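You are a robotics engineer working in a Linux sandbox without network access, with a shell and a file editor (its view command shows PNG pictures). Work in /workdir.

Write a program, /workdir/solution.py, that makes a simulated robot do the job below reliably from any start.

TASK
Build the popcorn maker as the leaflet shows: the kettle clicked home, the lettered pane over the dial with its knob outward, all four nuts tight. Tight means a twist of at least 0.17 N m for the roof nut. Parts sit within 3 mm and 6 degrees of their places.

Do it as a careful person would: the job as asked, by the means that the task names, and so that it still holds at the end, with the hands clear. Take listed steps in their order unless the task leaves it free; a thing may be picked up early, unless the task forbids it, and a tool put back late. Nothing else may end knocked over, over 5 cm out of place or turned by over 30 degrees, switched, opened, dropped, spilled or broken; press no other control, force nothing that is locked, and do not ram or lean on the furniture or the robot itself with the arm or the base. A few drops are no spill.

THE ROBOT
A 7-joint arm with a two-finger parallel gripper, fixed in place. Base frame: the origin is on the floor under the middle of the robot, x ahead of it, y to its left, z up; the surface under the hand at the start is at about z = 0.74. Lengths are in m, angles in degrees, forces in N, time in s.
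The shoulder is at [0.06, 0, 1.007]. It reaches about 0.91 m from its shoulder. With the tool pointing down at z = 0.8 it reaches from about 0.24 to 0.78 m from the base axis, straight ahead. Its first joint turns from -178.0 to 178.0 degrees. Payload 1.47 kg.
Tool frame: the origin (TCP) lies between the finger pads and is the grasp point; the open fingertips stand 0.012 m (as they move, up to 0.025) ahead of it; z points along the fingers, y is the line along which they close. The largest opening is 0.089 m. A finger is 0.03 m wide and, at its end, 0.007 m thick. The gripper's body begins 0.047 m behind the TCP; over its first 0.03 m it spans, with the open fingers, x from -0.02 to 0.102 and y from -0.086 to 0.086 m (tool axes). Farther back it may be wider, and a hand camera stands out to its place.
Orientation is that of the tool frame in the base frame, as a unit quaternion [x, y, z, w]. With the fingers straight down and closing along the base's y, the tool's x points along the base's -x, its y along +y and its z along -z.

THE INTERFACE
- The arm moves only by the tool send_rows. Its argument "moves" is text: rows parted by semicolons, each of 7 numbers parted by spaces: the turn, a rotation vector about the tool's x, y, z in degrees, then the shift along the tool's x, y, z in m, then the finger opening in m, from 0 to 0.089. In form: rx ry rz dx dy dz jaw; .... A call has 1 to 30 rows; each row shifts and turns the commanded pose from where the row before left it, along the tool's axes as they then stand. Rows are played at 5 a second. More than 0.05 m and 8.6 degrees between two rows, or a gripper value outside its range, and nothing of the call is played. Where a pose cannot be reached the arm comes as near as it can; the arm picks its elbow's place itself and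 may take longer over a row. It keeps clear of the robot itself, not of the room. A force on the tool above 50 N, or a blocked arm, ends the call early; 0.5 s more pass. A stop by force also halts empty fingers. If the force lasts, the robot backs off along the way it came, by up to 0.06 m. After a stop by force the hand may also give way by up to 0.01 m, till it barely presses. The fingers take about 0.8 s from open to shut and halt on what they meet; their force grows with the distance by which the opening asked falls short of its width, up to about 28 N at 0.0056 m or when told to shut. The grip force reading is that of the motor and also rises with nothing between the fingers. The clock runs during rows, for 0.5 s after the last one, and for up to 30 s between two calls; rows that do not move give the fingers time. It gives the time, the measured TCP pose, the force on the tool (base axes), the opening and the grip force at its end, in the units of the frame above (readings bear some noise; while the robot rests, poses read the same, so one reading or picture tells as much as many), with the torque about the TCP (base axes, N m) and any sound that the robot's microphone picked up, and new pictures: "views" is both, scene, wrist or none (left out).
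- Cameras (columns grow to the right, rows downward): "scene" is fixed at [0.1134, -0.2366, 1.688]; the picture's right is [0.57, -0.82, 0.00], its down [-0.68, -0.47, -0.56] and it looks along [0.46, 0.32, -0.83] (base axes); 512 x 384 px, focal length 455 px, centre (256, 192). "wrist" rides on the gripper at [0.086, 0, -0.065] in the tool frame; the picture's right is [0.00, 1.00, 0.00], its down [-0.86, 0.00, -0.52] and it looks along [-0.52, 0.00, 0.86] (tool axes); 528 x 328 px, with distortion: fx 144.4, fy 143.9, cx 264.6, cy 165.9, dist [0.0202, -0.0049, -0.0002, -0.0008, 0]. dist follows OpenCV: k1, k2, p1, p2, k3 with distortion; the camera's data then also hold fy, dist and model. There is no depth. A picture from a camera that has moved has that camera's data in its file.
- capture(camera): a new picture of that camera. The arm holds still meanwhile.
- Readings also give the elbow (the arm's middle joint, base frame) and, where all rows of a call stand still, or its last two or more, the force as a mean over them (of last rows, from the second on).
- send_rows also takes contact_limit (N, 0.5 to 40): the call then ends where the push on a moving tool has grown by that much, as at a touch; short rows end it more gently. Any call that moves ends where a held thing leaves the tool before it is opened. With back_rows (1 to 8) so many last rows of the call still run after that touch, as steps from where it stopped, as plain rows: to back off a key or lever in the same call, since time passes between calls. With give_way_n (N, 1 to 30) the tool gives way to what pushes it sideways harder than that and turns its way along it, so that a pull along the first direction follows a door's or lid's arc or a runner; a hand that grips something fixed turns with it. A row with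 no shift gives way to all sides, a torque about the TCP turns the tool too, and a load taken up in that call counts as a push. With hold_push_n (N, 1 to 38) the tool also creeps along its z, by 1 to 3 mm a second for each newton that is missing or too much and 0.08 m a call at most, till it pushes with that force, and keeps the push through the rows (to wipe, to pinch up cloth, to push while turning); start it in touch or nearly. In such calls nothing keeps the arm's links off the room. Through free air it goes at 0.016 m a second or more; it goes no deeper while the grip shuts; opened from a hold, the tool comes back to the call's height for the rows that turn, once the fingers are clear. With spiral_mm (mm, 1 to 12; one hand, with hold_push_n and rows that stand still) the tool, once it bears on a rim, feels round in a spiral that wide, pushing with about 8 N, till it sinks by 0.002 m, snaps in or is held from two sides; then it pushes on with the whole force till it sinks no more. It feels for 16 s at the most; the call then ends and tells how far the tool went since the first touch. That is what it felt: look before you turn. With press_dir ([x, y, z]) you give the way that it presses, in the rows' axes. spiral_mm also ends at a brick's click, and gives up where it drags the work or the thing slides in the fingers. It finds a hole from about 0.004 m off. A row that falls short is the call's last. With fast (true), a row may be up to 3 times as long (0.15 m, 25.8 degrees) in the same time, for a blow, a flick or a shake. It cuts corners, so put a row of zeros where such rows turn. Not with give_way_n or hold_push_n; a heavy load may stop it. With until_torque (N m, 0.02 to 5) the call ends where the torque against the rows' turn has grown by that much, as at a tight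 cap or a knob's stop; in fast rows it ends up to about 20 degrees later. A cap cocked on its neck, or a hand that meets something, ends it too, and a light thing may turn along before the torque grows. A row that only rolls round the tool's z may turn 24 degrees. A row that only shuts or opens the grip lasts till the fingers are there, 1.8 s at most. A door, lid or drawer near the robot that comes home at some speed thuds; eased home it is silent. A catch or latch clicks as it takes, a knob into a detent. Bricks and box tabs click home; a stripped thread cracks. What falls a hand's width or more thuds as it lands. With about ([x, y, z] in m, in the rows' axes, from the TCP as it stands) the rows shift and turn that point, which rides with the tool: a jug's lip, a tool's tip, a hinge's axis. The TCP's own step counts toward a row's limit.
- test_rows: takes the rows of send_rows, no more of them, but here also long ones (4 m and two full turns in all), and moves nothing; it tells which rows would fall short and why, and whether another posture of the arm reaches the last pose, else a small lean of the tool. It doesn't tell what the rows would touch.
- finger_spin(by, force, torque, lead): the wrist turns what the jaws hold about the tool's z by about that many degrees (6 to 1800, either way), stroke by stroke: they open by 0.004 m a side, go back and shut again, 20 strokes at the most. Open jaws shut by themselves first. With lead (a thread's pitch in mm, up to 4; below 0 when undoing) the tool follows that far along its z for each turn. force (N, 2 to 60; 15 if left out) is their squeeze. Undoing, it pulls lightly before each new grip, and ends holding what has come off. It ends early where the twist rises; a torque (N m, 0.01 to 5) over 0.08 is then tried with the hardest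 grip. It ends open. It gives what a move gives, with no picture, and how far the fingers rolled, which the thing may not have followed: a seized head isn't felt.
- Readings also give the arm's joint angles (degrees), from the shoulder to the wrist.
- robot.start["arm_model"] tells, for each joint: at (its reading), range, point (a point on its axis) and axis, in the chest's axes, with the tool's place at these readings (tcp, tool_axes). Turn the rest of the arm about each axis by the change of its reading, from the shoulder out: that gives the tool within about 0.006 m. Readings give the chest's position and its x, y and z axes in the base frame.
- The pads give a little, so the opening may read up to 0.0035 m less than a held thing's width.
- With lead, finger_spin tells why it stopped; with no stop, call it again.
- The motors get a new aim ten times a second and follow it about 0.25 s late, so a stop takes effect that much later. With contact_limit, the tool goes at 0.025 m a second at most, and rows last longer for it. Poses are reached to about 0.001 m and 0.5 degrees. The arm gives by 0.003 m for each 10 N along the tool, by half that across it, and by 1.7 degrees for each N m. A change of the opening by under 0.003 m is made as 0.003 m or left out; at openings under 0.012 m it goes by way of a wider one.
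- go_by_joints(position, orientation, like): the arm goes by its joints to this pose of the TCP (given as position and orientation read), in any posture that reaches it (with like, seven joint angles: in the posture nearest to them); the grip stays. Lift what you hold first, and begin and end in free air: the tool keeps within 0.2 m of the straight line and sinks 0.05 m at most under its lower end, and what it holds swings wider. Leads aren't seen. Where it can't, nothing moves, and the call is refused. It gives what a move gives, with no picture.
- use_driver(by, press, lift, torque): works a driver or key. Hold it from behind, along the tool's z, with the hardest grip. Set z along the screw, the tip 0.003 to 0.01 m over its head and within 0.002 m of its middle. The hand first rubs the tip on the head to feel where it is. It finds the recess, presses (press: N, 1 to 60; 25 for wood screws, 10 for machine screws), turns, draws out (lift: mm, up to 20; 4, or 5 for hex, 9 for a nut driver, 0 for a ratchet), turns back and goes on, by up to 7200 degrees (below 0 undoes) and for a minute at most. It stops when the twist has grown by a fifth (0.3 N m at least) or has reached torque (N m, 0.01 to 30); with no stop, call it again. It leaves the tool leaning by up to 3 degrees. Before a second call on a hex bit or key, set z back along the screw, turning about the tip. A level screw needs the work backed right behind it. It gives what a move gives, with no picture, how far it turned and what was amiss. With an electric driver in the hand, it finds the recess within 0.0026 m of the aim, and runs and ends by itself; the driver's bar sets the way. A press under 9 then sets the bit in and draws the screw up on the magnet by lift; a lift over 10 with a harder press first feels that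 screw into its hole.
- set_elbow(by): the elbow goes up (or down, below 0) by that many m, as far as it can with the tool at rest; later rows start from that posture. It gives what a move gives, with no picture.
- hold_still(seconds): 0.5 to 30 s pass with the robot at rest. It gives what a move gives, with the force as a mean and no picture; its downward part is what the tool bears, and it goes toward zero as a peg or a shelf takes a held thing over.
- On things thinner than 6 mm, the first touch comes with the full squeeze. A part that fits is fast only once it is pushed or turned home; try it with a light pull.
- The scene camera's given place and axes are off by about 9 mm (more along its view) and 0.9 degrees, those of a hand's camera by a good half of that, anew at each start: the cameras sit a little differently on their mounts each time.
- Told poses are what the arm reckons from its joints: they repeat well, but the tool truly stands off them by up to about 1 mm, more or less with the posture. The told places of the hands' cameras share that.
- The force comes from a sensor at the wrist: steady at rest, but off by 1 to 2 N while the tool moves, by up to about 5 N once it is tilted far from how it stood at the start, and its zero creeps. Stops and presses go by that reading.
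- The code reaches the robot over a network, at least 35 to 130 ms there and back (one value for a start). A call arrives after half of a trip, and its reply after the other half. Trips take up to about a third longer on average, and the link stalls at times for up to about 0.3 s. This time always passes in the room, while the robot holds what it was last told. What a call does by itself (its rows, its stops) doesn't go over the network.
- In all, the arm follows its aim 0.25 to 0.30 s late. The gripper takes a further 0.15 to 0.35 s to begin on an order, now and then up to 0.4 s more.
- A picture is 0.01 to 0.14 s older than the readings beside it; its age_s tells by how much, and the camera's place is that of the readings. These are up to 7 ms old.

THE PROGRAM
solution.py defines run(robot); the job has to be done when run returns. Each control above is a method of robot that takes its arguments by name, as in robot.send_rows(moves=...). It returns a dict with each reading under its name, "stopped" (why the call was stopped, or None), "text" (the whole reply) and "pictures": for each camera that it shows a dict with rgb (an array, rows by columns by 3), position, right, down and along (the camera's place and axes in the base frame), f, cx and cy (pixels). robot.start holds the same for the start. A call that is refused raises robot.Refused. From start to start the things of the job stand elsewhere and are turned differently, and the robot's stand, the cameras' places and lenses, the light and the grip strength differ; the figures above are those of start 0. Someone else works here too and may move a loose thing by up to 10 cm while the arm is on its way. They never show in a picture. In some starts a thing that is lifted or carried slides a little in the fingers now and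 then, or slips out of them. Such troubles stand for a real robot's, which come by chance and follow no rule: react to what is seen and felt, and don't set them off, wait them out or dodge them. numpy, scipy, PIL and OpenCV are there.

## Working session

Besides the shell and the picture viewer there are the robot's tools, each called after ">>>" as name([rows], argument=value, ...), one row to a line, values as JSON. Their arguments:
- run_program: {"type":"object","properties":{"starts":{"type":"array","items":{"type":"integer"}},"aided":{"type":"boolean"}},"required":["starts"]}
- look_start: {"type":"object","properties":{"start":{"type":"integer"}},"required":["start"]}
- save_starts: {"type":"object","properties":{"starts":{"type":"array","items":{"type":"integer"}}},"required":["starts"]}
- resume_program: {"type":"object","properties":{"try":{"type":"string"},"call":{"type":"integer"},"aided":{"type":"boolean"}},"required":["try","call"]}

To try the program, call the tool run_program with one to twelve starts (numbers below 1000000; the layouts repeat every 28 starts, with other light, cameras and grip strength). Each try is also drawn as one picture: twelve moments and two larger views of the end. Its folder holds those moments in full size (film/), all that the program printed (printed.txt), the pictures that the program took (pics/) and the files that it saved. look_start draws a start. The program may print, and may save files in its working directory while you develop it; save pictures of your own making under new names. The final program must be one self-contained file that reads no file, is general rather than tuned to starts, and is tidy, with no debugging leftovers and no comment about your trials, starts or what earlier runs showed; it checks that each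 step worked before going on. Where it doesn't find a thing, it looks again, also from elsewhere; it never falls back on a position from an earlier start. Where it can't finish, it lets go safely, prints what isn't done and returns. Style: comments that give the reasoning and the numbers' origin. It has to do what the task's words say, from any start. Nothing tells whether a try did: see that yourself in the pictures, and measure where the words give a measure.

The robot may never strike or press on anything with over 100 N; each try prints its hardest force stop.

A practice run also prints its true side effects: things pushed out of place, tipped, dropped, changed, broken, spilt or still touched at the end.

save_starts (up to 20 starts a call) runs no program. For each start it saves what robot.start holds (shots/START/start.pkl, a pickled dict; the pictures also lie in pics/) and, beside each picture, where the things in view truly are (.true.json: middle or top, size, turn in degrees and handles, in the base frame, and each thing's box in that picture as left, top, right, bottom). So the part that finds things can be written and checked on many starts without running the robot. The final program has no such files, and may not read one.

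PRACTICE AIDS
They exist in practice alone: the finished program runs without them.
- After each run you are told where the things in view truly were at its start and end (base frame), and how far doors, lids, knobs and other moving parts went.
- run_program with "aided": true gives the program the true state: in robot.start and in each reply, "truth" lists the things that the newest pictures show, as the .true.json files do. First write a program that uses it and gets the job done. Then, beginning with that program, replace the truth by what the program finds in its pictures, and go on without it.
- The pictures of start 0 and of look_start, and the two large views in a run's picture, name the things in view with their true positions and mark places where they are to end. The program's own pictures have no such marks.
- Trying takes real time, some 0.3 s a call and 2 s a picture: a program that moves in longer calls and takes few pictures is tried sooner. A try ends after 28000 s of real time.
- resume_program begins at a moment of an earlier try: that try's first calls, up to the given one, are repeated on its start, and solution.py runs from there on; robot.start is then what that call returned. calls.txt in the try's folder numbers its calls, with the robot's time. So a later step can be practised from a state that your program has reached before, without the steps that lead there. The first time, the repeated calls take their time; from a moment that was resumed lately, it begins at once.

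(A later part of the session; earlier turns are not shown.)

View /workdir/runs/032_start228/film.png

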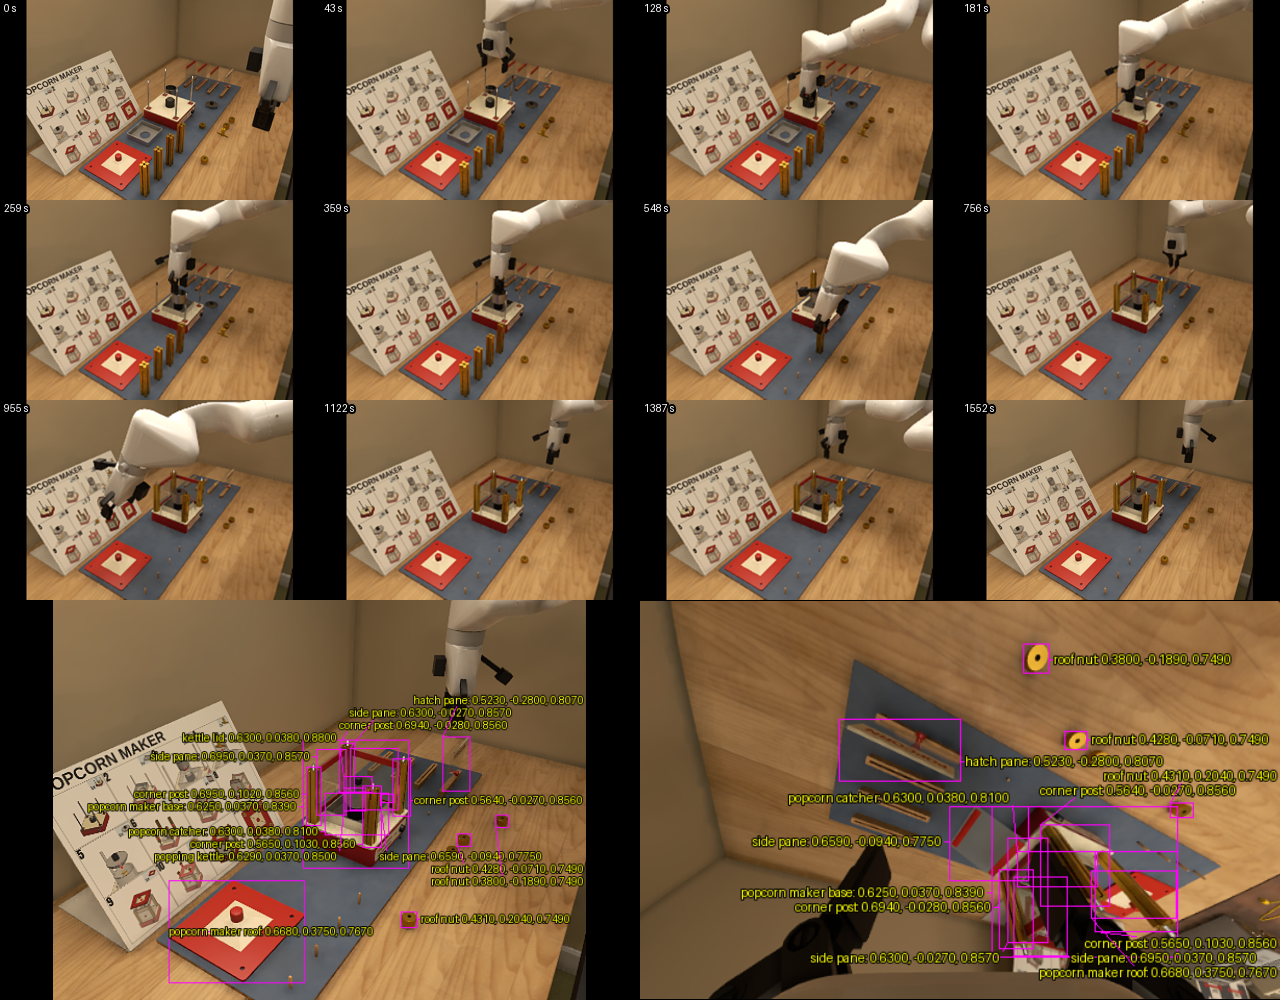

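```bash
cd /workdir; ls dev; wc -l dev/p[0-9]*.py; cat dev/p1_head.py dev/p2_arm.py
```

```text
build.py
data.py
e1.py
e2.py
e3.py
e4.py
ed.py
kin.py
lg.sh
lib0.py
mont.py
p1_head.py
p2_arm.py
p3_vision.py
p4_parts.py
p5_find.py
p6_hand.py
p7_look.py
p8_job.py
sol.py
stage1.py
stage2.py
vis0.py
vw.py
x1.py
x2.py
x3.py
x4.py
x5.py
x6.py
   133 dev/p1_head.py
   193 dev/p2_arm.py
   258 dev/p3_vision.py
   265 dev/p4_parts.py
   304 dev/p5_find.py
   305 dev/p6_hand.py
   225 dev/p7_look.py
   479 dev/p8_job.py
  2162 total
"""Builds the popcorn maker in the order of its leaflet.

The hand camera is calibrated on the maker's base. Every part is then found, measured by
fitting its known edges to close pictures, gripped, measured again in the fingers, felt into
its place, and checked there.

Lengths are in m, angles in degrees, forces in N. The sizes of the parts and of the hand were
measured in calibrated pictures; the other figures of the robot come from its description.
"""
import contextlib
import functools
import itertools

import cv2
import numpy as np
from scipy import ndimage
from scipy.spatial.transform import Rotation

#<dev
import json as _json, os as _os, time as _time
cv2.setNumThreads(1)
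np.set_printoptions(precision=4, suppress=True, linewidth=200)
_DEV = {'t': 0.0, 'n': 0, 'pic': 0, 'call': 0, 'on': True}
_KEYS = {'time','position','orientation','ft_force','ft_torque','finger_gap','gripper_force','joint angles','elbow','chest position','chest axes','stopped','text','pictures','truth','taken','mean force',"joints allow a turn about the tool's z of"}
def log(*a):
    line = ' '.join(f'{x:.4f}' if isinstance(x, float) else str(x) for x in a)
    if not _DEV['on']:
        print(line); return
    with open('log.txt', 'a') as f:
        f.write(f"[{_DEV['t']:.0f}s c{_DEV['call']} p{_DEV['pic']}] {line}\n")
def dbg(name, view, E, size=300, pad=14):
    if len(E) == 0 or _DEV.get('nodbg'): return
    uv = view.project(E[:, :3]); lo, hi = uv.min(0) - pad, uv.max(0) + pad
    c = (lo + hi) / 2; s = size / min(500, (hi - lo).max())
    M = np.array([[s, 0, size / 2 - s * c[0]], [0, s, size / 2 - s * c[1]]])
    im = cv2.warpAffine(np.ascontiguousarray(view.rgb[..., ::-1]).astype(np.uint8), M, (size, size), flags=cv2.INTER_CUBIC)
    for p in uv @ M[:, :2].T + M[:, 2]:
        if abs(p).max() < 2000: cv2.circle(im, (int(p[0] * 8), int(p[1] * 8)), 6, (0, 255, 0), -1, cv2.LINE_AA, 3)
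    _DEV['n'] += 1
    cv2.putText(im, f"{_DEV['n']} p{getattr(view,'number',0)} {name}", (2, 12), 0, 0.42, (255, 0, 255), 1, cv2.LINE_AA)
    if _DEV['on']: cv2.imwrite(f"dbg_{_DEV['n']:03d}.jpg", im)
    else: _DEV.setdefault('ims', []).append(im)
#>dev

# ---------------------------------------------------------------------------- geometry

X, Y, Z = np.eye(3)
DOWN = np.diag([1.0, -1.0, -1.0])  # fingers down, the camera on the side away from the robot


class Failed(Exception):
    """A step did not work."""


def turn(vector):
    """The rotation matrix of a rotation vector in degrees."""
    return cv2.Rodrigues(np.radians(np.asarray(vector, float)))[0]


def rotvec(matrix):
    return Rotation.from_matrix(matrix).as_rotvec(degrees=True)


def unit(vector):
    return vector / max(np.linalg.norm(vector), 1e-12)


def level(heading):
    """The level unit vector that points along a heading."""
    return np.array([np.cos(np.radians(heading)), np.sin(np.radians(heading)), 0.0])


def heading_of(vector):
    return np.degrees(np.arctan2(vector[1], vector[0]))


def wrap(angle, period=360.0):
    return (angle + period / 2) % period - period / 2


def tipping(axis):
    """The shortest rotation, as a vector, that takes the vertical to this axis."""
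    return unit(np.cross(Z, axis)) * np.degrees(np.arccos(np.clip(axis[2], -1, 1)))


def flat_distance(a, b):
    return np.linalg.norm((np.asarray(a) - b)[..., :2], axis=-1)


class Pose:
    """A position p and a rotation matrix R; a @ b chains two poses."""

    def __init__(self, p=(0, 0, 0), R=None):
        self.p = np.array(p, float)
        self.R = np.eye(3) if R is None else R

    def __matmul__(self, other):
        return Pose(self(other.p), self.R @ other.R)

    def __call__(self, points):
        return np.asarray(points, float) @ self.R.T + self.p

    def __add__(self, shift):
        return Pose(self.p + shift, self.R)

    def inverse(self):
        return Pose(-self.p @ self.R, self.R.T)

    def at_height(self, z):
        return self + (z - self.p[2]) * Z

    @property
    def yaw(self):
        return heading_of(self.R[:, 0])

    @property
    def tilt(self):
        return np.degrees(np.arccos(np.clip(self.R[2, 2], -1, 1)))
    #<dev
    def __repr__(self):
        return f'<{self.p[0]:.4f} {self.p[1]:.4f} {self.p[2]:.4f} yaw {self.yaw:.1f} tilt {self.tilt:.1f}>'
    #>dev


def upright(p, yaw=0.0):
    return Pose(p, turn(yaw * Z))


def hand_axes(heading, lean=0.0):
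    """Tool axes with the camera toward `heading`; a lean above 0 swings the fingers that way."""
    return turn(heading * Z) @ turn(-lean * Y) @ DOWN


# ---------------------------------------------------------------------------- the arm

SHOULDER = np.array([0.06, 0.0, 1.007])
CAMERA = Pose((0.086, 0.0, -0.065), turn(-31.15 * Y) @ turn(90 * Z))  # in the tool frame
OPEN = 0.089


def tip_length(gap):
    """How far the fingertips stand ahead of the TCP: they swing on links 0.055 m long."""
    return np.sqrt(0.055 ** 2 - (gap / 2 - 0.009) ** 2) - 0.030


def hand_boxes(gap):
    """Boxes round the hand and wrist in the tool frame, as [box, low or high corner, axis]."""
    tip, half = tip_length(gap), gap / 2
    boxes = [((-0.021, -0.048, -0.077), (0.021, 0.048, -0.047)),  # front of the body
             ((-0.037, -0.050, -0.150), (0.037, 0.050, -0.077)),  # body
             ((-0.048, -0.048, -0.270), (0.048, 0.048, -0.150)),  # wrist
             ((0.069, -0.015, -0.095), (0.103, 0.015, -0.049)),   # camera
             ((0.030, -0.005, -0.125), (0.075, 0.005, -0.075)),   # its stalk
             ((-0.062, -0.018, -0.125), (-0.025, 0.018, -0.081))]  # housing opposite it
    finger = [((-0.015, half, tip - 0.026), (0.015, half + 0.007, tip)),
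              ((-0.005, half, tip - 0.026), (0.005, half + 0.014, tip - 0.007)),  # rib on its back
              ((-0.016, half, tip - 0.060), (0.016, half + 0.016, tip - 0.026)),
              ((-0.016, half / 2, -0.060), (0.016, half + 0.032, tip - 0.046)),
              ((-0.012, 0.030, -0.095), (0.012, 0.058 + 0.32 * gap, -0.045))]
    boxes += finger + [((a[0], -b[1], a[2]), (b[0], -a[1], b[2])) for a, b in finger]
    return np.array(boxes)


def corners(box):
    return np.array(list(itertools.product(*np.transpose(box))))


def wrist_state(tool):
    """With the elbow on top: the spare reach at a tool pose, and the last two joints' angles.

    From the arm's model: upper arm 0.298 m, forearm 0.351 m with its axis 12.75 degrees below
    that line, and the wrist's centre 0.247 m behind the TCP and 0.076 m aside.
    """
    along = tool.R[:, 2]
    flange = tool.p - SHOULDER - 0.247 * along
    forearm = unit(flange)
    for _ in range(3):
        aside = unit(forearm - (forearm @ along) * along)
        wrist = flange - 0.076 * aside
        length = np.linalg.norm(wrist)
        bend = np.arccos(min(1, (length ** 2 + 0.351 ** 2 - 0.298 ** 2) / (2 * length * 0.351)))
        pitch = np.arcsin(wrist[2] / length) - bend - np.radians(12.75)
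        forearm = np.cos(pitch) * unit(wrist * (1, 1, 0)) + np.sin(pitch) * Z
    return (0.649 - length, np.degrees(np.arccos(np.clip(forearm @ along, -1, 1))),
            np.degrees(np.arctan2(-aside @ tool.R[:, 1], aside @ tool.R[:, 0])))


def reachable(tool):
    """Neither stretched nor folded flat, the wrist bent, and clear of its stops at 175."""
    spare, bend, roll = wrist_state(tool)
    folded = bend < 15 or tool.R[:, 2] @ level(heading_of(tool.p)) > 0.3 and spare > 0.36
    return 0.008 < spare < 0.48 and abs(roll) < 150 and not folded


def between(a, b, step, turn_step=8.0):
    """Poses on a straight line from a to b; the hand never rolls through its joint's stop."""
    def split(tool):
        tip = tipping(-tool.R[:, 2])
        roll = heading_of((turn(-tip) @ tool.R)[:, 0])
        azimuth = heading_of(tool.p)
        return tip, azimuth + wrap(roll - azimuth)

    (tip_a, roll_a), (tip_b, roll_b) = split(a), split(b)
    angle = np.hypot(np.linalg.norm(tip_b - tip_a), roll_b - roll_a) * 1.05
    count = max(1, int(np.ceil(max(np.linalg.norm(b.p - a.p) / step, angle / turn_step))))
    return [Pose(a.p + s * (b.p - a.p),
                 turn(tip_a + s * (tip_b - tip_a)) @ hand_axes(roll_a + s * (roll_b - roll_a)))
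            for s in np.arange(1, count + 1) / count]


class Arm:
    """Moves the tool by poses in the base frame.

    Rows add to the robot's own aim, which it does not report. `aim` is our reckoning of it.
    """

    def __init__(self, robot):
        self.robot = robot
        self.jaw = min(OPEN, robot.start["finger_gap"])
        self.loaded = False  # whether the fingers are meant to be holding something
        self.sounds = []
        self.sag = 0.0       # what the heights that the robot tells are found to lack
        self._read(robot.start)
        self._resync()

    def _read(self, reply):
        self.reply = reply
        self.tool = Pose(reply["position"] + self.sag * Z,
                         Rotation.from_quat(reply["orientation"]).as_matrix())
        self.gap = reply["finger_gap"]
        self.force = np.array(reply["ft_force"])
        self.stopped = reply["stopped"]
        self.sounds.append(str(reply.get("heard")))
        _DEV['t'] = reply['time']  #dev

    def _resync(self):
        self.aim, self.arrivals = self.tool, 1

    def correct_heights(self, by):
        """Adds to all heights of the tool: the robot's stand leaves them off by up to 2 mm."""
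        self.sag += by
        self.tool, self.aim = self.tool + by * Z, self.aim + by * Z
        log('  sag', round(self.sag * 1e3, 2))  #dev

    def call(self, name, **arguments):
        """Calls a control that leaves the robot's aim where the tool ends."""
        _DEV['call'] += 1  #dev
        self._read(getattr(self.robot, name)(**arguments))
        log(name, {k: v for k, v in arguments.items() if k != 'moves'}, self.tool, 'gap', self.gap, 'F', self.force, '|', self.stopped and self.stopped[:90], '|', ' / '.join(l for l in self.reply['text'].split('\n') if l.split(':')[0] not in ('time', 'position', 'orientation', 'ft_force', 'finger_gap', 'gripper_force', 'joint angles', 'elbow', 'chest position', 'chest axes', 'stopped') and not l.startswith(('joints allow','stopped in'))))  #dev
        self._resync()
        return self.reply

    def play(self, poses, **options):
        """Sends one row for each pose. True if all of them were played."""
        for first in range(0, len(poses), 30):
            rows = []
            for pose in poses[first:first + 30]:
                move = self.aim.inverse() @ pose
                rows.append(" ".join(f"{v:.5f}" for v in (*rotvec(move.R), *move.p, self.jaw)))
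                self.aim = pose
            _DEV['call'] += 1  #dev
            self._read(self.robot.send_rows(moves="; ".join(rows), **options))
            if 'hold_push_n' in options or 'give_way_n' in options or self.stopped or set(self.reply) - _KEYS: log('  rows', len(rows), options, 'off', np.round((self.tool.p - self.aim.p) * 1e3, 1), self.tool, 'gap', self.gap, 'F', self.force, '|', self.stopped and self.stopped[:90], '|', ' / '.join(l for l in self.reply['text'].split('\n') if l.split(':')[0] not in ('time', 'position', 'orientation', 'ft_force', 'finger_gap', 'gripper_force', 'joint angles', 'elbow', 'chest position', 'chest axes', 'stopped') and not l.startswith(('joints allow','stopped in'))))  #dev
            if self.stopped or "hold_push_n" in options or "give_way_n" in options:
                self._resync()
            if self.stopped:
                if self.loaded and "left the tool" in self.stopped:
                    raise Failed("a part slipped out of the fingers")
                return False
        return True

    def push(self, target, step=0.002, **options):
        """A straight move that may meet something. True if it was not stopped."""
        return self.play(between(self.aim, target, step), **options)

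    def go(self, *targets, step=0.045, rest=0):
        """Straight moves through free air, checked at the end."""
        for _ in range(3):
            poses = []
            for target in targets:
                poses += between(poses[-1] if poses else self.aim, target, step)
            if not self.play(poses + poses[-1:] * rest):
                if "left the tool" in self.stopped:
                    continue  # empty fingers have only come off something that they touched
                raise Failed(f"a move was stopped: {self.stopped}")
            miss = self.tool.p - self.aim.p
            twist = rotvec(self.tool.R @ self.aim.R.T)
            if np.linalg.norm(miss) < 0.004 and np.linalg.norm(twist) < 1.5:
                # The joints move in steps of about 1.5 mm at the tool, so each arrival is a
                # noisy reading of the robot's aim: average them.
                self.arrivals = min(self.arrivals + 1, 8)
                self.aim = Pose(self.aim.p + miss / self.arrivals,
                                turn(twist / self.arrivals) @ self.aim.R)
                return
            log('  missed', targets[-1], miss, twist, self.reply['joint angles'])  #dev
            self._resync()
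            targets = targets[-1:]
        raise Failed("the arm does not reach a pose")

    def settle(self, target, tolerance=0.0003, point=(0, 0, 0), tries=6):
        """Goes to a pose until a point that rides with the tool is sideways within tolerance.

        A slightly different height puts the joints on other steps, and so gives a new chance.
        """
        nudge = np.zeros(3)
        for attempt in range(tries):
            self.go(target + nudge, step=0.015)
            miss = (self.tool(point) - target(point)) * (1, 1, 0)
            if np.linalg.norm(miss) < tolerance * (1 + attempt / 6):
                break
            nudge = 0.5 * nudge * (1, 1, 0) - 0.6 * miss + 0.0007 * ((attempt + 1) % 3) * Z
        log('  settle', attempt, np.round(miss * 1e3, 2))  #dev

    def grip(self, opening):
        self.jaw = opening
        self.play([self.aim] * 3)
        log('  grip', opening, '->', self.gap, self.reply['gripper_force'], self.force)  #dev

    def untwist(self, tool):
        """Goes to a pose high in free air, in the plain posture with the elbow on top."""
        _, bend, roll = wrist_state(tool)
        like = [heading_of(tool.p - SHOULDER), -10, 0, 120, 0, bend, roll]
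        self.call("go_by_joints", position=tool.p.tolist(),
                  orientation=Rotation.from_matrix(tool.R).as_quat().tolist(),
                  like=[float(angle) for angle in like])
```

```bash
cd /workdir; cat dev/p3_vision.py dev/p4_parts.py
```

```text
# ---------------------------------------------------------------------------- pictures

def colour(rgb, name):
    """How surely pixels have a colour, by the logs of red over green and blue over green.

    These measure about 0.3 and -1.2 on brass, 1.3 and -0.4 on red paint, -0.05 and 0 on the
    mat, 0.3 and -0.5 on wood, and 0.1 and -0.25 on the pale deck and on paper. Light and
    camera shift them by up to 0.07; shade hardly does.
    """
    logs = np.log(rgb.clip(0) + 4)
    red, blue = logs[..., 0] - logs[..., 1], logs[..., 2] - logs[..., 1]

    def over(value, limit, blur=0.1):
        return np.clip(0.5 + (value - limit) / blur, 0, 1)

    if name == "brass":
        # Wood in deep shade is as yellow as bright brass, but dark brass is yellower still.
        return over(-blue, np.interp(rgb[..., 1], (50, 150), (1.2, 0.72)), 0.2) * over(-red, -0.9)
    if name == "red":
        return over(red, 0.75, 0.3)
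    if name == "mat":
        return over(blue - red, -0.15)
    return over(red - blue, 0.1) * over(blue - red, -0.58) * over(logs[..., 1], 4.4, 0.3)


def grain(rgb):
    """Edges as complex numbers: twice the angle across the edge, and a strength up to 1."""
    logs = np.log(rgb.clip(0) + 16)
    slope = cv2.Sobel(logs, -1, 0, 1, scale=1 / 8) + 1j * cv2.Sobel(logs, -1, 1, 0, scale=1 / 8)
    # The wood's own grain changes the logs by up to 0.04 a pixel.
    return (slope ** 2).mean(2) / ((np.abs(slope) ** 2).mean(2) + 0.06 ** 2)


class View:
    """One picture of the hand camera, with its place corrected by the mount's error."""

    def __init__(self, picture, tcp, gap, mount):
        self.rgb = picture["rgb"].astype(np.float32)
        self.focal = np.array([picture["f"], picture["fy"]])
        self.centre = np.array([picture["cx"], picture["cy"]])
        self.distortion = np.array(picture["dist"], float)
        u, _, vt = np.linalg.svd(np.transpose([picture[k] for k in ("right", "down", "along")]))
        # The camera's axes are told more finely than the tool's, so take those from the
        # picture; the place comes from the arm, so that eye and hand share one frame.
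        self.tool = Pose(tcp, u @ vt @ CAMERA.R.T)
        self.told = self.tool @ CAMERA
        self.gap = gap
        self.mount_at(mount)
        self.mask_hand()
        slopes = grain(self.rgb)
        self.grain = np.stack([slopes.real, slopes.imag], -1).astype(np.float32)

    def mount_at(self, mount):
        self.camera = self.told @ Pose(mount[:3], turn(mount[3:]))
        return self

    def mask_hand(self):
        """Marks in `free` the pixels that the hand itself does not cover."""
        self.free = np.zeros(self.rgb.shape[:2], np.uint8)
        self.free[3:-3, 3:-3] = 1
        boxes = hand_boxes(self.gap)
        for box in (boxes[0], *boxes[6:]):
            self.hide(self.tool(corners(box + [[-0.0015], [0.0015]])))
        self.free[285:] = 0  # from this row on there is only the gripper's body

    def hide(self, points):
        hull = cv2.convexHull(np.round(self.project(points)).astype(np.int32))
        cv2.fillConvexPoly(self.free, hull, 0)

    def project(self, points):
        seen = (np.asarray(points, float) - self.camera.p) @ self.camera.R
        depth = np.maximum(seen[..., 2], 1e-3)
        x, y = seen[..., 0] / depth, seen[..., 1] / depth
        k1, k2, p1, p2, _ = self.distortion
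        r = np.minimum(x * x + y * y, 5.0)  # the lens model holds only within the picture
        k = 1 + k1 * r + k2 * r * r
        x, y = np.clip(x, -9, 9), np.clip(y, -9, 9)
        bent = [x * k + 2 * p1 * x * y + p2 * (r + 2 * x * x),
                y * k + 2 * p2 * x * y + p1 * (r + 2 * y * y)]
        return self.centre + self.focal * np.stack(bent, -1)

    def sample(self, pixels, image=None, how=cv2.INTER_CUBIC):
        pixels = np.atleast_2d(pixels).astype(np.float32)
        grid = pixels if pixels.ndim == 3 else pixels[None]
        values = cv2.remap(self.rgb if image is None else image, grid, None, how)
        return values if pixels.ndim == 3 else values[0]

    def shows(self, pixels):
        return self.sample(pixels, self.free, cv2.INTER_NEAREST) > 0


# An edge is an array of samples: place (3), direction (3), and a sign. Seen with the edge
# running ahead, the sign is 1 if its left is the brighter side, -1 if its right is, else 0.

def line(a, b, count, sign=0):
    a, b = np.array(a, float), np.array(b, float)
    along = (np.arange(count)[:, None] + 0.5) / count
    return np.hstack([a + along * (b - a), np.tile([*unit(b - a), sign], (count, 1))])


def ring(radius, z, count, sign=0, span=(0.0, 360.0)):
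    t = np.radians(span[0] + (np.arange(count) + 0.5) / count * (span[1] - span[0]))
    c, s, one = np.cos(t), np.sin(t), np.ones(count)
    return np.stack([radius * c, radius * s, z * one, -s, c, 0 * one, sign * one], 1)


def placed(edges, pose):
    return np.hstack([pose(edges[:, :3]), edges[:, 3:6] @ pose.R.T, edges[:, 6:]])


QUARTERS = [upright((0, 0, 0), yaw) for yaw in (0, 90, 180, 270)]


def fourfold(*edges):
    return np.vstack([placed(np.vstack(edges), quarter) for quarter in QUARTERS])


def square(half, z, count, sign=0, corner=0.0):
    return fourfold(line((half, corner - half, z), (half, half - corner, z), count, sign))


def rectangle(a, b, z, count_a, count_b):
    return np.vstack([line((-a, y, z), (a, y, z), count_a) for y in (-b, b)]
                     + [line((x, -b, z), (x, b, z), count_b) for x in (-a, a)])


def shifted(edges, x, y):
    return edges + (x, y, 0, 0, 0, 0, 0)


def cylinder(radius, low, high, eye, count, sign=0, flank=3):
    """The outline of an upright cylinder as seen from `eye`."""
    toward, away = heading_of(eye), np.hypot(*eye[:2])
    if away < 1.3 * radius:
        return ring(radius, high if eye[2] > low else low, count, sign)
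    half = np.degrees(np.arccos(radius / away))
    near, far = (low, high) if eye[2] > low else (high, low)
    left, right = radius * level(toward + half), radius * level(toward - half)
    if eye[2] <= low:
        sign = -sign
    return np.vstack([ring(radius, near, count // 2, sign, (toward - half, toward + half)),
                      line(left + near * Z, left + far * Z, flank, sign),
                      ring(radius, far, count // 2, sign, (toward + half, toward + 360 - half)),
                      line(right + far * Z, right + near * Z, flank, sign)])


def in_picture(view, edges):
    """The samples' pixels, and the unit normals there that point to the edge's left."""
    pixels = view.project(edges[:, :3])
    ahead = view.project(edges[:, :3] + 1e-4 * edges[:, 3:6]) - pixels
    ahead /= np.linalg.norm(ahead, axis=1, keepdims=True) + 1e-12
    return pixels, np.stack([ahead[:, 1], -ahead[:, 0]], 1)


def find_edges(view, edges, reach):
    """For each sample, the best colour step within `reach` pixels across it, and its weight."""
    pixels, normals = in_picture(view, edges)
    offsets = np.arange(-reach - 1, reach + 1.01, 0.25)
    profile = view.sample(pixels[:, None] + offsets[None, :, None] * normals[:, None])
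    change, offsets = profile[:, 4:] - profile[:, :-4], offsets[2:-2]
    slope = np.linalg.norm(change, axis=2)
    peaks = np.zeros(slope.shape, bool)
    peaks[:, 2:-2] = (slope[:, 2:-2] >= slope[:, 1:-3]) & (slope[:, 2:-2] > slope[:, 3:-1])
    peaks &= change.sum(2) * edges[:, 6:] >= 0
    best = np.argmax(peaks * np.sqrt(slope) * np.exp(-0.5 * (offsets / reach) ** 2), 1)
    best, each = np.clip(best, 2, len(offsets) - 3), np.arange(len(edges))
    before, top, after = (slope[each, best + k] for k in (-2, 0, 2))
    vertex = 0.25 * np.clip((before - after) / np.minimum(before - 2 * top + after, -1e-6), -2, 2)
    found = pixels + (offsets[best] + vertex)[:, None] * normals
    # Grain alone gives steps of about 3 grey levels a pixel; 15 is a clear edge.
    weight = np.clip((top - 3) / 12, 0, 1) * peaks.any(1)
    shown = view.shows(pixels)
    return found, normals, weight * shown, shown


def fit_edges(model, sigma, reaches):
    """Fits parameters, 0 at first and likely within `sigma`, so that edges match pictures.

    model(x, fresh) gives [(view, edges)]; it may pick other samples only when `fresh`.
    Returns x and the share of the visible samples that lie on an edge.
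    """
    sigma = np.asarray(sigma, float)
    free = np.flatnonzero(sigma)
    x = np.zeros(len(sigma))
    for reach in reaches:
        matches = [find_edges(view, edges, reach) for view, edges in model(x, True)]
        weight, shown = (np.concatenate([match[k] for match in matches]) for k in (2, 3))

        def misses(x):
            return np.concatenate([((view.project(edges[:, :3]) - match[0]) * match[1]).sum(1)
                                   for (view, edges), match in zip(model(x, False), matches)])

        miss = misses(x)
        slopes = np.stack([(misses(x + 1e-3 * sigma * np.eye(len(x))[k]) - miss) * 1e3
                           for k in free], 1)
        step = np.zeros(len(free))
        for _ in range(6):
            # Samples far off count for little; the others are good to about 0.4 pixels.
            w = weight / (1 + ((miss + slopes @ step) / (0.3 * reach)) ** 2) ** 2 / 0.4 ** 2
            step = -np.linalg.solve(slopes.T @ (slopes * w[:, None]) + np.eye(len(free)),
                                    slopes.T @ (w * miss) + x[free] / sigma[free])
        x[free] += step * sigma[free]
    agree = (np.abs(misses(x)) < 0.7) & (weight > 0.2)
    return x, agree.sum() / max(shown.sum(), 0.3 * len(shown))


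def likeness(views, outline, pose, shifts=((0, 0, 0),)):
    """The mean strength of the pictures' edges along an outline, for each shift of its pose."""
    total = count = 0
    for view in views:
        edges = placed(outline(pose.inverse()(view.camera.p)), pose)
        across = (in_picture(view, edges)[1] @ (1j, 1)) ** 2
        pixels = view.project(edges[:, :3] + np.array(shifts)[:, None])
        seen, shown = view.sample(pixels, view.grain, cv2.INTER_LINEAR), view.shows(pixels)
        total += ((seen[..., 0] * across.real + seen[..., 1] * across.imag) * shown).mean(1)
        count += shown.mean(1)
    return total / np.maximum(count, 0.4 * len(views))


def overlap(views, pieces, pose, name):
    """How well the shadow of some convex pieces covers a patch of one colour, from 0 to 1."""
    both = either = 1e-6
    for view in views:
        hulls = [view.project(pose(piece)) for piece in pieces]
        low, high = np.vstack(hulls).min(0), np.vstack(hulls).max(0)
        cell = (high - low).max() / 32
        corner = (low + high) / 2 - 24 * cell
        shadow = np.zeros((48, 48), np.uint8)
        for hull in hulls:
            points = np.round((hull - corner) / cell * 16).astype(np.int32)
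            cv2.fillConvexPoly(shadow, cv2.convexHull(points), 1, shift=4)
        pixels = corner + cell * np.dstack(np.meshgrid(np.arange(48), np.arange(48)))
        patch, shown = colour(view.sample(pixels), name), view.shows(pixels)
        both += (patch * shadow)[shown].sum()
        either += np.maximum(patch, shadow)[shown].sum()
    return both / either


def moved(pose, x, about):
    """The pose shifted by x[:3] and turned by x[3:6] in the frame `about`."""
    return about @ Pose(x[:3], turn(x[3:6])) @ about.inverse() @ pose


def fit_pose(views, outline, pose, sigma, reaches=(3, 2, 1.5, 1.2), about=None):
    """Refines a thing's pose. outline(eye) gives its edges as seen from there, in its frame."""
    about = about or Pose(pose.p)
    samples = []

    def model(x, fresh):
        now = moved(pose, x, about)
        if fresh:
            samples[:] = [outline(now.inverse()(view.camera.p)) for view in views]
        return [(view, placed(edges, now)) for view, edges in zip(views, samples)]

    x, quality = fit_edges(model, sigma, reaches)
    return moved(pose, x, about), quality


# ---------------------------------------------------------------------------- the parts
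# Each part's frame has its origin under its middle, and z up; the base's is on its deck.

TABLE, MAT = 0.740, 0.748
DECK = 0.050        # the deck's height over the mat
ROD = 0.065         # the rods stand this far from the base's middle along both of its axes
ROD_TOP = 0.133     # over the deck
POST_TOP = 0.120


def base_outline(eye):
    return np.vstack([square(0.0823, 0, 16, 1, 0.008),
                      fourfold(shifted(square(0.0102, 0, 3, -1, 0.002), ROD, ROD))])


def catcher_outline(eye):
    return np.vstack([square(0.0502, 0.024, 10, 1, 0.008), ring(0.0201, 0.003, 24)])


def kettle_outline(eye):
    return np.vstack([ring(0.0279, 0.048, 32), ring(0.0248, 0.048, 24),
                      cylinder(0.028, 0, 0.048, eye, 16)])


def lid_outline(eye):
    return np.vstack([ring(0.029, 0.010, 32), cylinder(0.0078, 0.012, 0.023, eye, 16, 0, 2)])


def stirrer_outline(eye):
    edges = [cylinder(0.007, 0.006, 0.032, eye, 12, 0, 5)]
    if eye[2] > 0.040:
        edges += [ring(0.0068, 0.032, 12), ring(0.003, 0.032, 10, -1)]
    side = 0.001 * np.sign(eye[1])
    for end in (-1, 1):
        edges += [line((0.009 * end, y, z), (0.022 * end, y, z), 4)
                  for y, z in ((-side, 0.008), (side, 0.001))]
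    return np.vstack(edges)


def nut_outline(eye):
    """A knurled head on a narrower collar."""
    edges = [cylinder(0.0124, 0.0035, 0.018, eye, 24, 0, 5)]
    if eye[2] > 0.030:
        edges += [ring(0.0124, 0.018, 16), ring(0.003, 0.018, 12, -1)]
    elif eye[2] < -0.010:
        edges += [ring(0.0124, 0.0035, 12), ring(0.003, 0, 8, -1),
                  cylinder(0.009, 0, 0.0035, eye, 16, 0, 1)]
    else:
        edges.append(cylinder(0.009, 0, 0.003, eye, 12, 0, 2))
    return np.vstack(edges)


def post_end(z):
    half, slot, floor = 0.010, 0.0019, 0.0061
    return np.vstack([ring(0.0032, z, 12, -1),
                      fourfold(line((half, -half + 0.001, z), (half, -slot - 0.001, z), 3),
                               line((half, slot + 0.001, z), (half, half - 0.001, z), 3),
                               line((half, -slot, z), (floor, -slot, z), 1),
                               line((floor, -slot, z), (floor, slot, z), 1),
                               line((floor, slot, z), (half, slot, z), 1))])


def post_outline(eye):
    edges = [post_end(0.124)] if eye[2] > 0.124 else []
    if eye[2] < 0 or np.abs(eye[:2]).max() <= 0.010 and not edges:
        edges.append(post_end(0) * (1, 1, 1, 1, 1, 1, -1))
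    for quarter in QUARTERS:
        x, y, _ = quarter.inverse()(eye)
        if x > 0.010:
            edges.append(placed(line((0.01, -0.009, 0), (0.01, 0.009, 0), 6), quarter))
        if (x > 0.010) != (y > 0.010):
            edges.append(placed(line((0.01, 0.01, 0), (0.01, 0.01, 0.124), 14), quarter))
    return np.vstack(edges)


def roof_outline(eye):
    return np.vstack([square(0.0818, 0.0055, 12, 0, 0.008), square(0.0421, 0.0055, 10, 1, 0.003),
                      fourfold(shifted(ring(0.0034, 0.0055, 8), ROD, ROD))])


def band(low, high, eye):
    """The outline of a pane's coloured band; the pane lies in its frame's x-z plane."""
    side = 1.0 if eye[1] > 0 else -1.0
    near, far, end = 0.0019 * side, -0.0019 * side, 0.0516
    edges = [line((-end, far, high), (end, far, high), 16),
             line((-end, near, low if abs(eye[1]) > 0.008 else high),
                  (end, near, low if abs(eye[1]) > 0.008 else high), 16)]
    for x in (-end, end):
        edges.append(line((x, far, high), (x, near, high), 2))
        if abs(eye[1]) > 0.008:
            edges.append(line((x, near, low), (x, near, high), 4))
    return np.vstack(edges)


def pane_outline(eye):
    return band(0.1025, 0.1157, eye)


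def hatch_outline(eye):
    return band(0.0853, 0.1163, eye)


def rack_outline(eye):
    return rectangle(0.066, 0.007, 0.013, 20, 6)


def spread(low, high, step=0.005):
    return np.linspace(low, high, int(np.ceil((high - low) / step)) + 1)


def tube(radius, low, high):
    count = max(1, int(radius / 0.0008))
    return np.vstack([ring(radius, z, count)[:, :3] for z in spread(low, high)])


def block(half_x, half_y, low, high, step=0.005):
    axes = spread(-half_x, half_x, step), spread(-half_y, half_y, step), spread(low, high, step)
    return np.stack(np.meshgrid(*axes), -1).reshape(-1, 3)


def around(points):
    return np.vstack([quarter(points) for quarter in QUARTERS])


class Grip:
    """A way to hold a part: the tool's pose in the part's frame, and the width it grips."""

    def __init__(self, spot, width, depth, yaw, lean):
        """The pads close on `spot`, with the fingertips `depth` beyond it."""
        axes = hand_axes(yaw, lean)
        self.pads = (tip_length(width) - depth) * Z  # that spot in the tool frame
        self.tool = Pose(spot - axes @ self.pads, axes)
        self.spot, self.width = np.array(spot), width
        self.exact = True  # whether the part stays as it is when the fingers shut


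ROUND, SQUARE, FLAT = range(0, 360, 15), range(0, 360, 90), (0, 180)
LEANS = (0, 12, 24, 36)


def grips_on(height, width, depth, yaws, leans=LEANS):
    return [Grip(height * Z, width, depth, yaw, lean) for yaw in yaws for lean in leans]


def grips_across(height, width, depth):
    """Grips for turning round a part that lies with its x axis level."""
    return (grips_on(height, width, depth, (90, 270), (-90, 90))
            + grips_on(height, width, depth - 0.004, (90, 270), (-115, -65, 65, 115)))


def snatching_grips(nut):
    """Grips from all sides on a nut however it lies; at most it is 0.03 m across."""
    grips = grips_on(0, 0.030, 0.003, ROUND, (0, -20, 20, -35, 35))
    for grip in grips:
        grip.tool = nut.pose.inverse() @ Pose(nut.middle()) @ grip.tool
        grip.spot, grip.exact = nut.sort.middle, False
    return grips


def righting_grip(y, z, width):
    """Fingers that lean 39 degrees to take a lying part, and 51 the other way to set it down.

    At more than 39 degrees the camera would touch the table.
    """
    return [Grip((0, y, z), width, 0, 270, 51)]


class Sort:
    """What like parts share.

    outline(eye): their edges. body: points that fill them. grips: for fitting them;
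    rough_grips: only for moving them about; righting: for standing up one that lies. yaws: turns that leave them the same in their
    place. symmetry: the period and step in which yaws are tried in pictures. tumbles: the
    tilts at which they also come to rest. stroke: how far they go down into their place.
    slide: the most that they can slide in the fingers and still be held. fringe: further
    points that the hand keeps clear of once they are built in.
    """

    def __init__(self, name, outline, body, grips=(), rough_grips=(), righting=(), yaws=ROUND,
                 symmetry=(1, 1), tumbles=(), stroke=0.0, slide=0.02, fringe=np.zeros((0, 3))):
        self.name, self.outline, self.pieces, self.body = name, outline, body, np.vstack(body)
        self.grips, self.righting = grips, righting
        self.all_grips = [*grips, *rough_grips, *righting]
        self.yaws, self.symmetry, self.tumbles, self.stroke = yaws, symmetry, tumbles, stroke
        self.slide, self.fringe = slide, fringe
        low, high = self.body.min(0), self.body.max(0)
        self.middle, self.radius, self.height = (low + high) / 2, high[0], high[2]


BASE = Sort("base", base_outline,
            [block(0.082, 0.082, -DECK, 0, 0.012), tube(0.020, 0, 0.028),
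             around(tube(0.002, 0, ROD_TOP) + (ROD, ROD, 0))],
            grips_on(0.016, 0.040, 0.008, SQUARE, (0, 12)), symmetry=(90, 3),
            fringe=block(0, 0.07, -0.04, -0.01) + 0.091 * X)  # the dial
CATCHER = Sort("catcher", catcher_outline,
               [block(0.05, 0.05, 0, 0.003, 0.01), around(block(0.05, 0, 0, 0.024) + 0.0485 * Y)],
               [Grip(quarter((along, 0.0485, 0.016)), 0.003, 0.008, quarter.yaw + yaw, lean)
                for quarter in QUARTERS for along in (-0.015, 0.015)
                for yaw in FLAT for lean in (0, 12)],
               yaws=SQUARE, symmetry=(90, 5), stroke=0.028)
KETTLE = Sort("kettle", kettle_outline, [tube(0.028, 0, 0.048), tube(0.025, 0.02, 0.048)],
              grips_on(0.036, 0.056, 0.008, ROUND, (0, 12)),
              grips_on(0.034, 0.056, 0.006, ROUND, (24, 36, 48)), stroke=0.010)
# Only upright fingers fit into the kettle with the stirrer.
STIRRER = Sort("stirrer", stirrer_outline, [tube(0.007, 0, 0.032), block(0.0225, 0.001, 0, 0.008)],
               grips_on(0.027, 0.014, 0.006, ROUND, [0]),
               grips_on(0.025, 0.014, 0.004, ROUND, (-12, 12, 24))
               + grips_across(0.027, 0.014, 0.005), righting_grip(0.0042, 0.017, 0.014),
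               symmetry=(180, 15), tumbles=[90], stroke=0.026)
LID = Sort("lid", lid_outline,
           [tube(radius, 0.010, 0.010) for radius in (0.013, 0.018, 0.023, 0.029)]
           + [tube(0.024, 0, 0.005), tube(0.008, 0.010, 0.023)],
           grips_on(0.018, 0.016, 0.0055, ROUND, [0]),
           grips_on(0.018, 0.016, 0.003, ROUND, [12]) + grips_on(0.018, 0.016, 0.0005, ROUND, [24]),
           stroke=0.008)
POST = Sort("post", post_outline, [block(0.01, 0.01, 0, 0.124, 0.007)],
            grips_on(0.112, 0.020, 0.010, SQUARE), grips_across(0.062, 0.020, 0.007),
            righting_grip(0.002, 0.098, 0.020),
            yaws=SQUARE, symmetry=(90, 10), tumbles=[90], stroke=ROD_TOP + 0.004)
RACK = Sort("rack", rack_outline, [block(0.066, 0.007, 0, 0.013, 0.007)], symmetry=(180, 4))
PANE_BODY = block(0.0585, 0, 0, 0.119, 0.007)
# A deep grip keeps a pane from turning; a hand that leans far has no room for it.
PANE_GRIPS = (grips_on(0.100, 0.003, 0.014, FLAT, (0, 12, 24))
              + grips_on(0.109, 0.003, 0.010, FLAT, (36, 48)))
PANE = Sort("side pane", pane_outline, [PANE_BODY], PANE_GRIPS, yaws=FLAT, stroke=ROD_TOP,
            slide=0.034)
HATCH = Sort("lettered pane", hatch_outline, [PANE_BODY], PANE_GRIPS, yaws=[0], stroke=ROD_TOP,
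             slide=0.034)
ROOF = Sort("roof", roof_outline,
            [block(0.082, 0.082, 0, 0.0055, 0.01), tube(0.016, 0.017, 0.017),
             tube(0.010, 0.02, 0.038)],
            grips_on(0.031, 0.020, 0.007, ROUND, [0])
            + grips_on(0.031, 0.020, 0.005, ROUND, (12, 24)),
            yaws=SQUARE, symmetry=(90, 3), stroke=0.013,
            # A hand that comes from above cannot get under the eaves.
            fringe=around(block(0.082, 0, -POST_TOP, 0, 0.01) + 0.082 * Y))
# A nut on its head is first tipped by 75 degrees; from there it falls onto its side.
TIPPING_GRIP = Grip(0.0102 * Z, 0.025, 0, 270, 155)
NUT = Sort("nut", nut_outline, [tube(0.0125, 0.0035, 0.018), tube(0.009, 0, 0.0035)],
           grips_on(0.012, 0.025, 0.006, ROUND, [0]) + grips_on(0.012, 0.025, 0.003, ROUND, [0]),
           grips_on(0.012, 0.025, 0.003, ROUND, (-20, 20))
           + grips_on(0.014, 0.025, 0.004, ROUND, (-35, 35))
           + grips_across(0.011, 0.025, 0.008) + [TIPPING_GRIP],
           righting_grip(-0.0013, 0.0133, 0.025), tumbles=(44, 90, 180), stroke=0.008)

# The pegs that hold the posts and the stirrer ready, from the middle of the mat.
PEGS = np.vstack([tube(0.0025, 0, 0.020) + (-0.0995, 0.175 + 0.070 * k, 0) for k in range(4)]
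                 + [tube(0.0025, 0, 0.009) + (-0.095, -0.165, 0)])

SMALL = (NUT, STIRRER)  # both of brass, and alike from afar
PANES = (PANE, HATCH)


class Part:
    def __init__(self, sort, pose):
        self.sort, self.pose, self.built = sort, pose, False
        self.certainty = 0.0  # that it is of this sort

    def points(self):
        return self.pose(self.sort.body)

    def middle(self):
        return self.pose(self.sort.middle)
```

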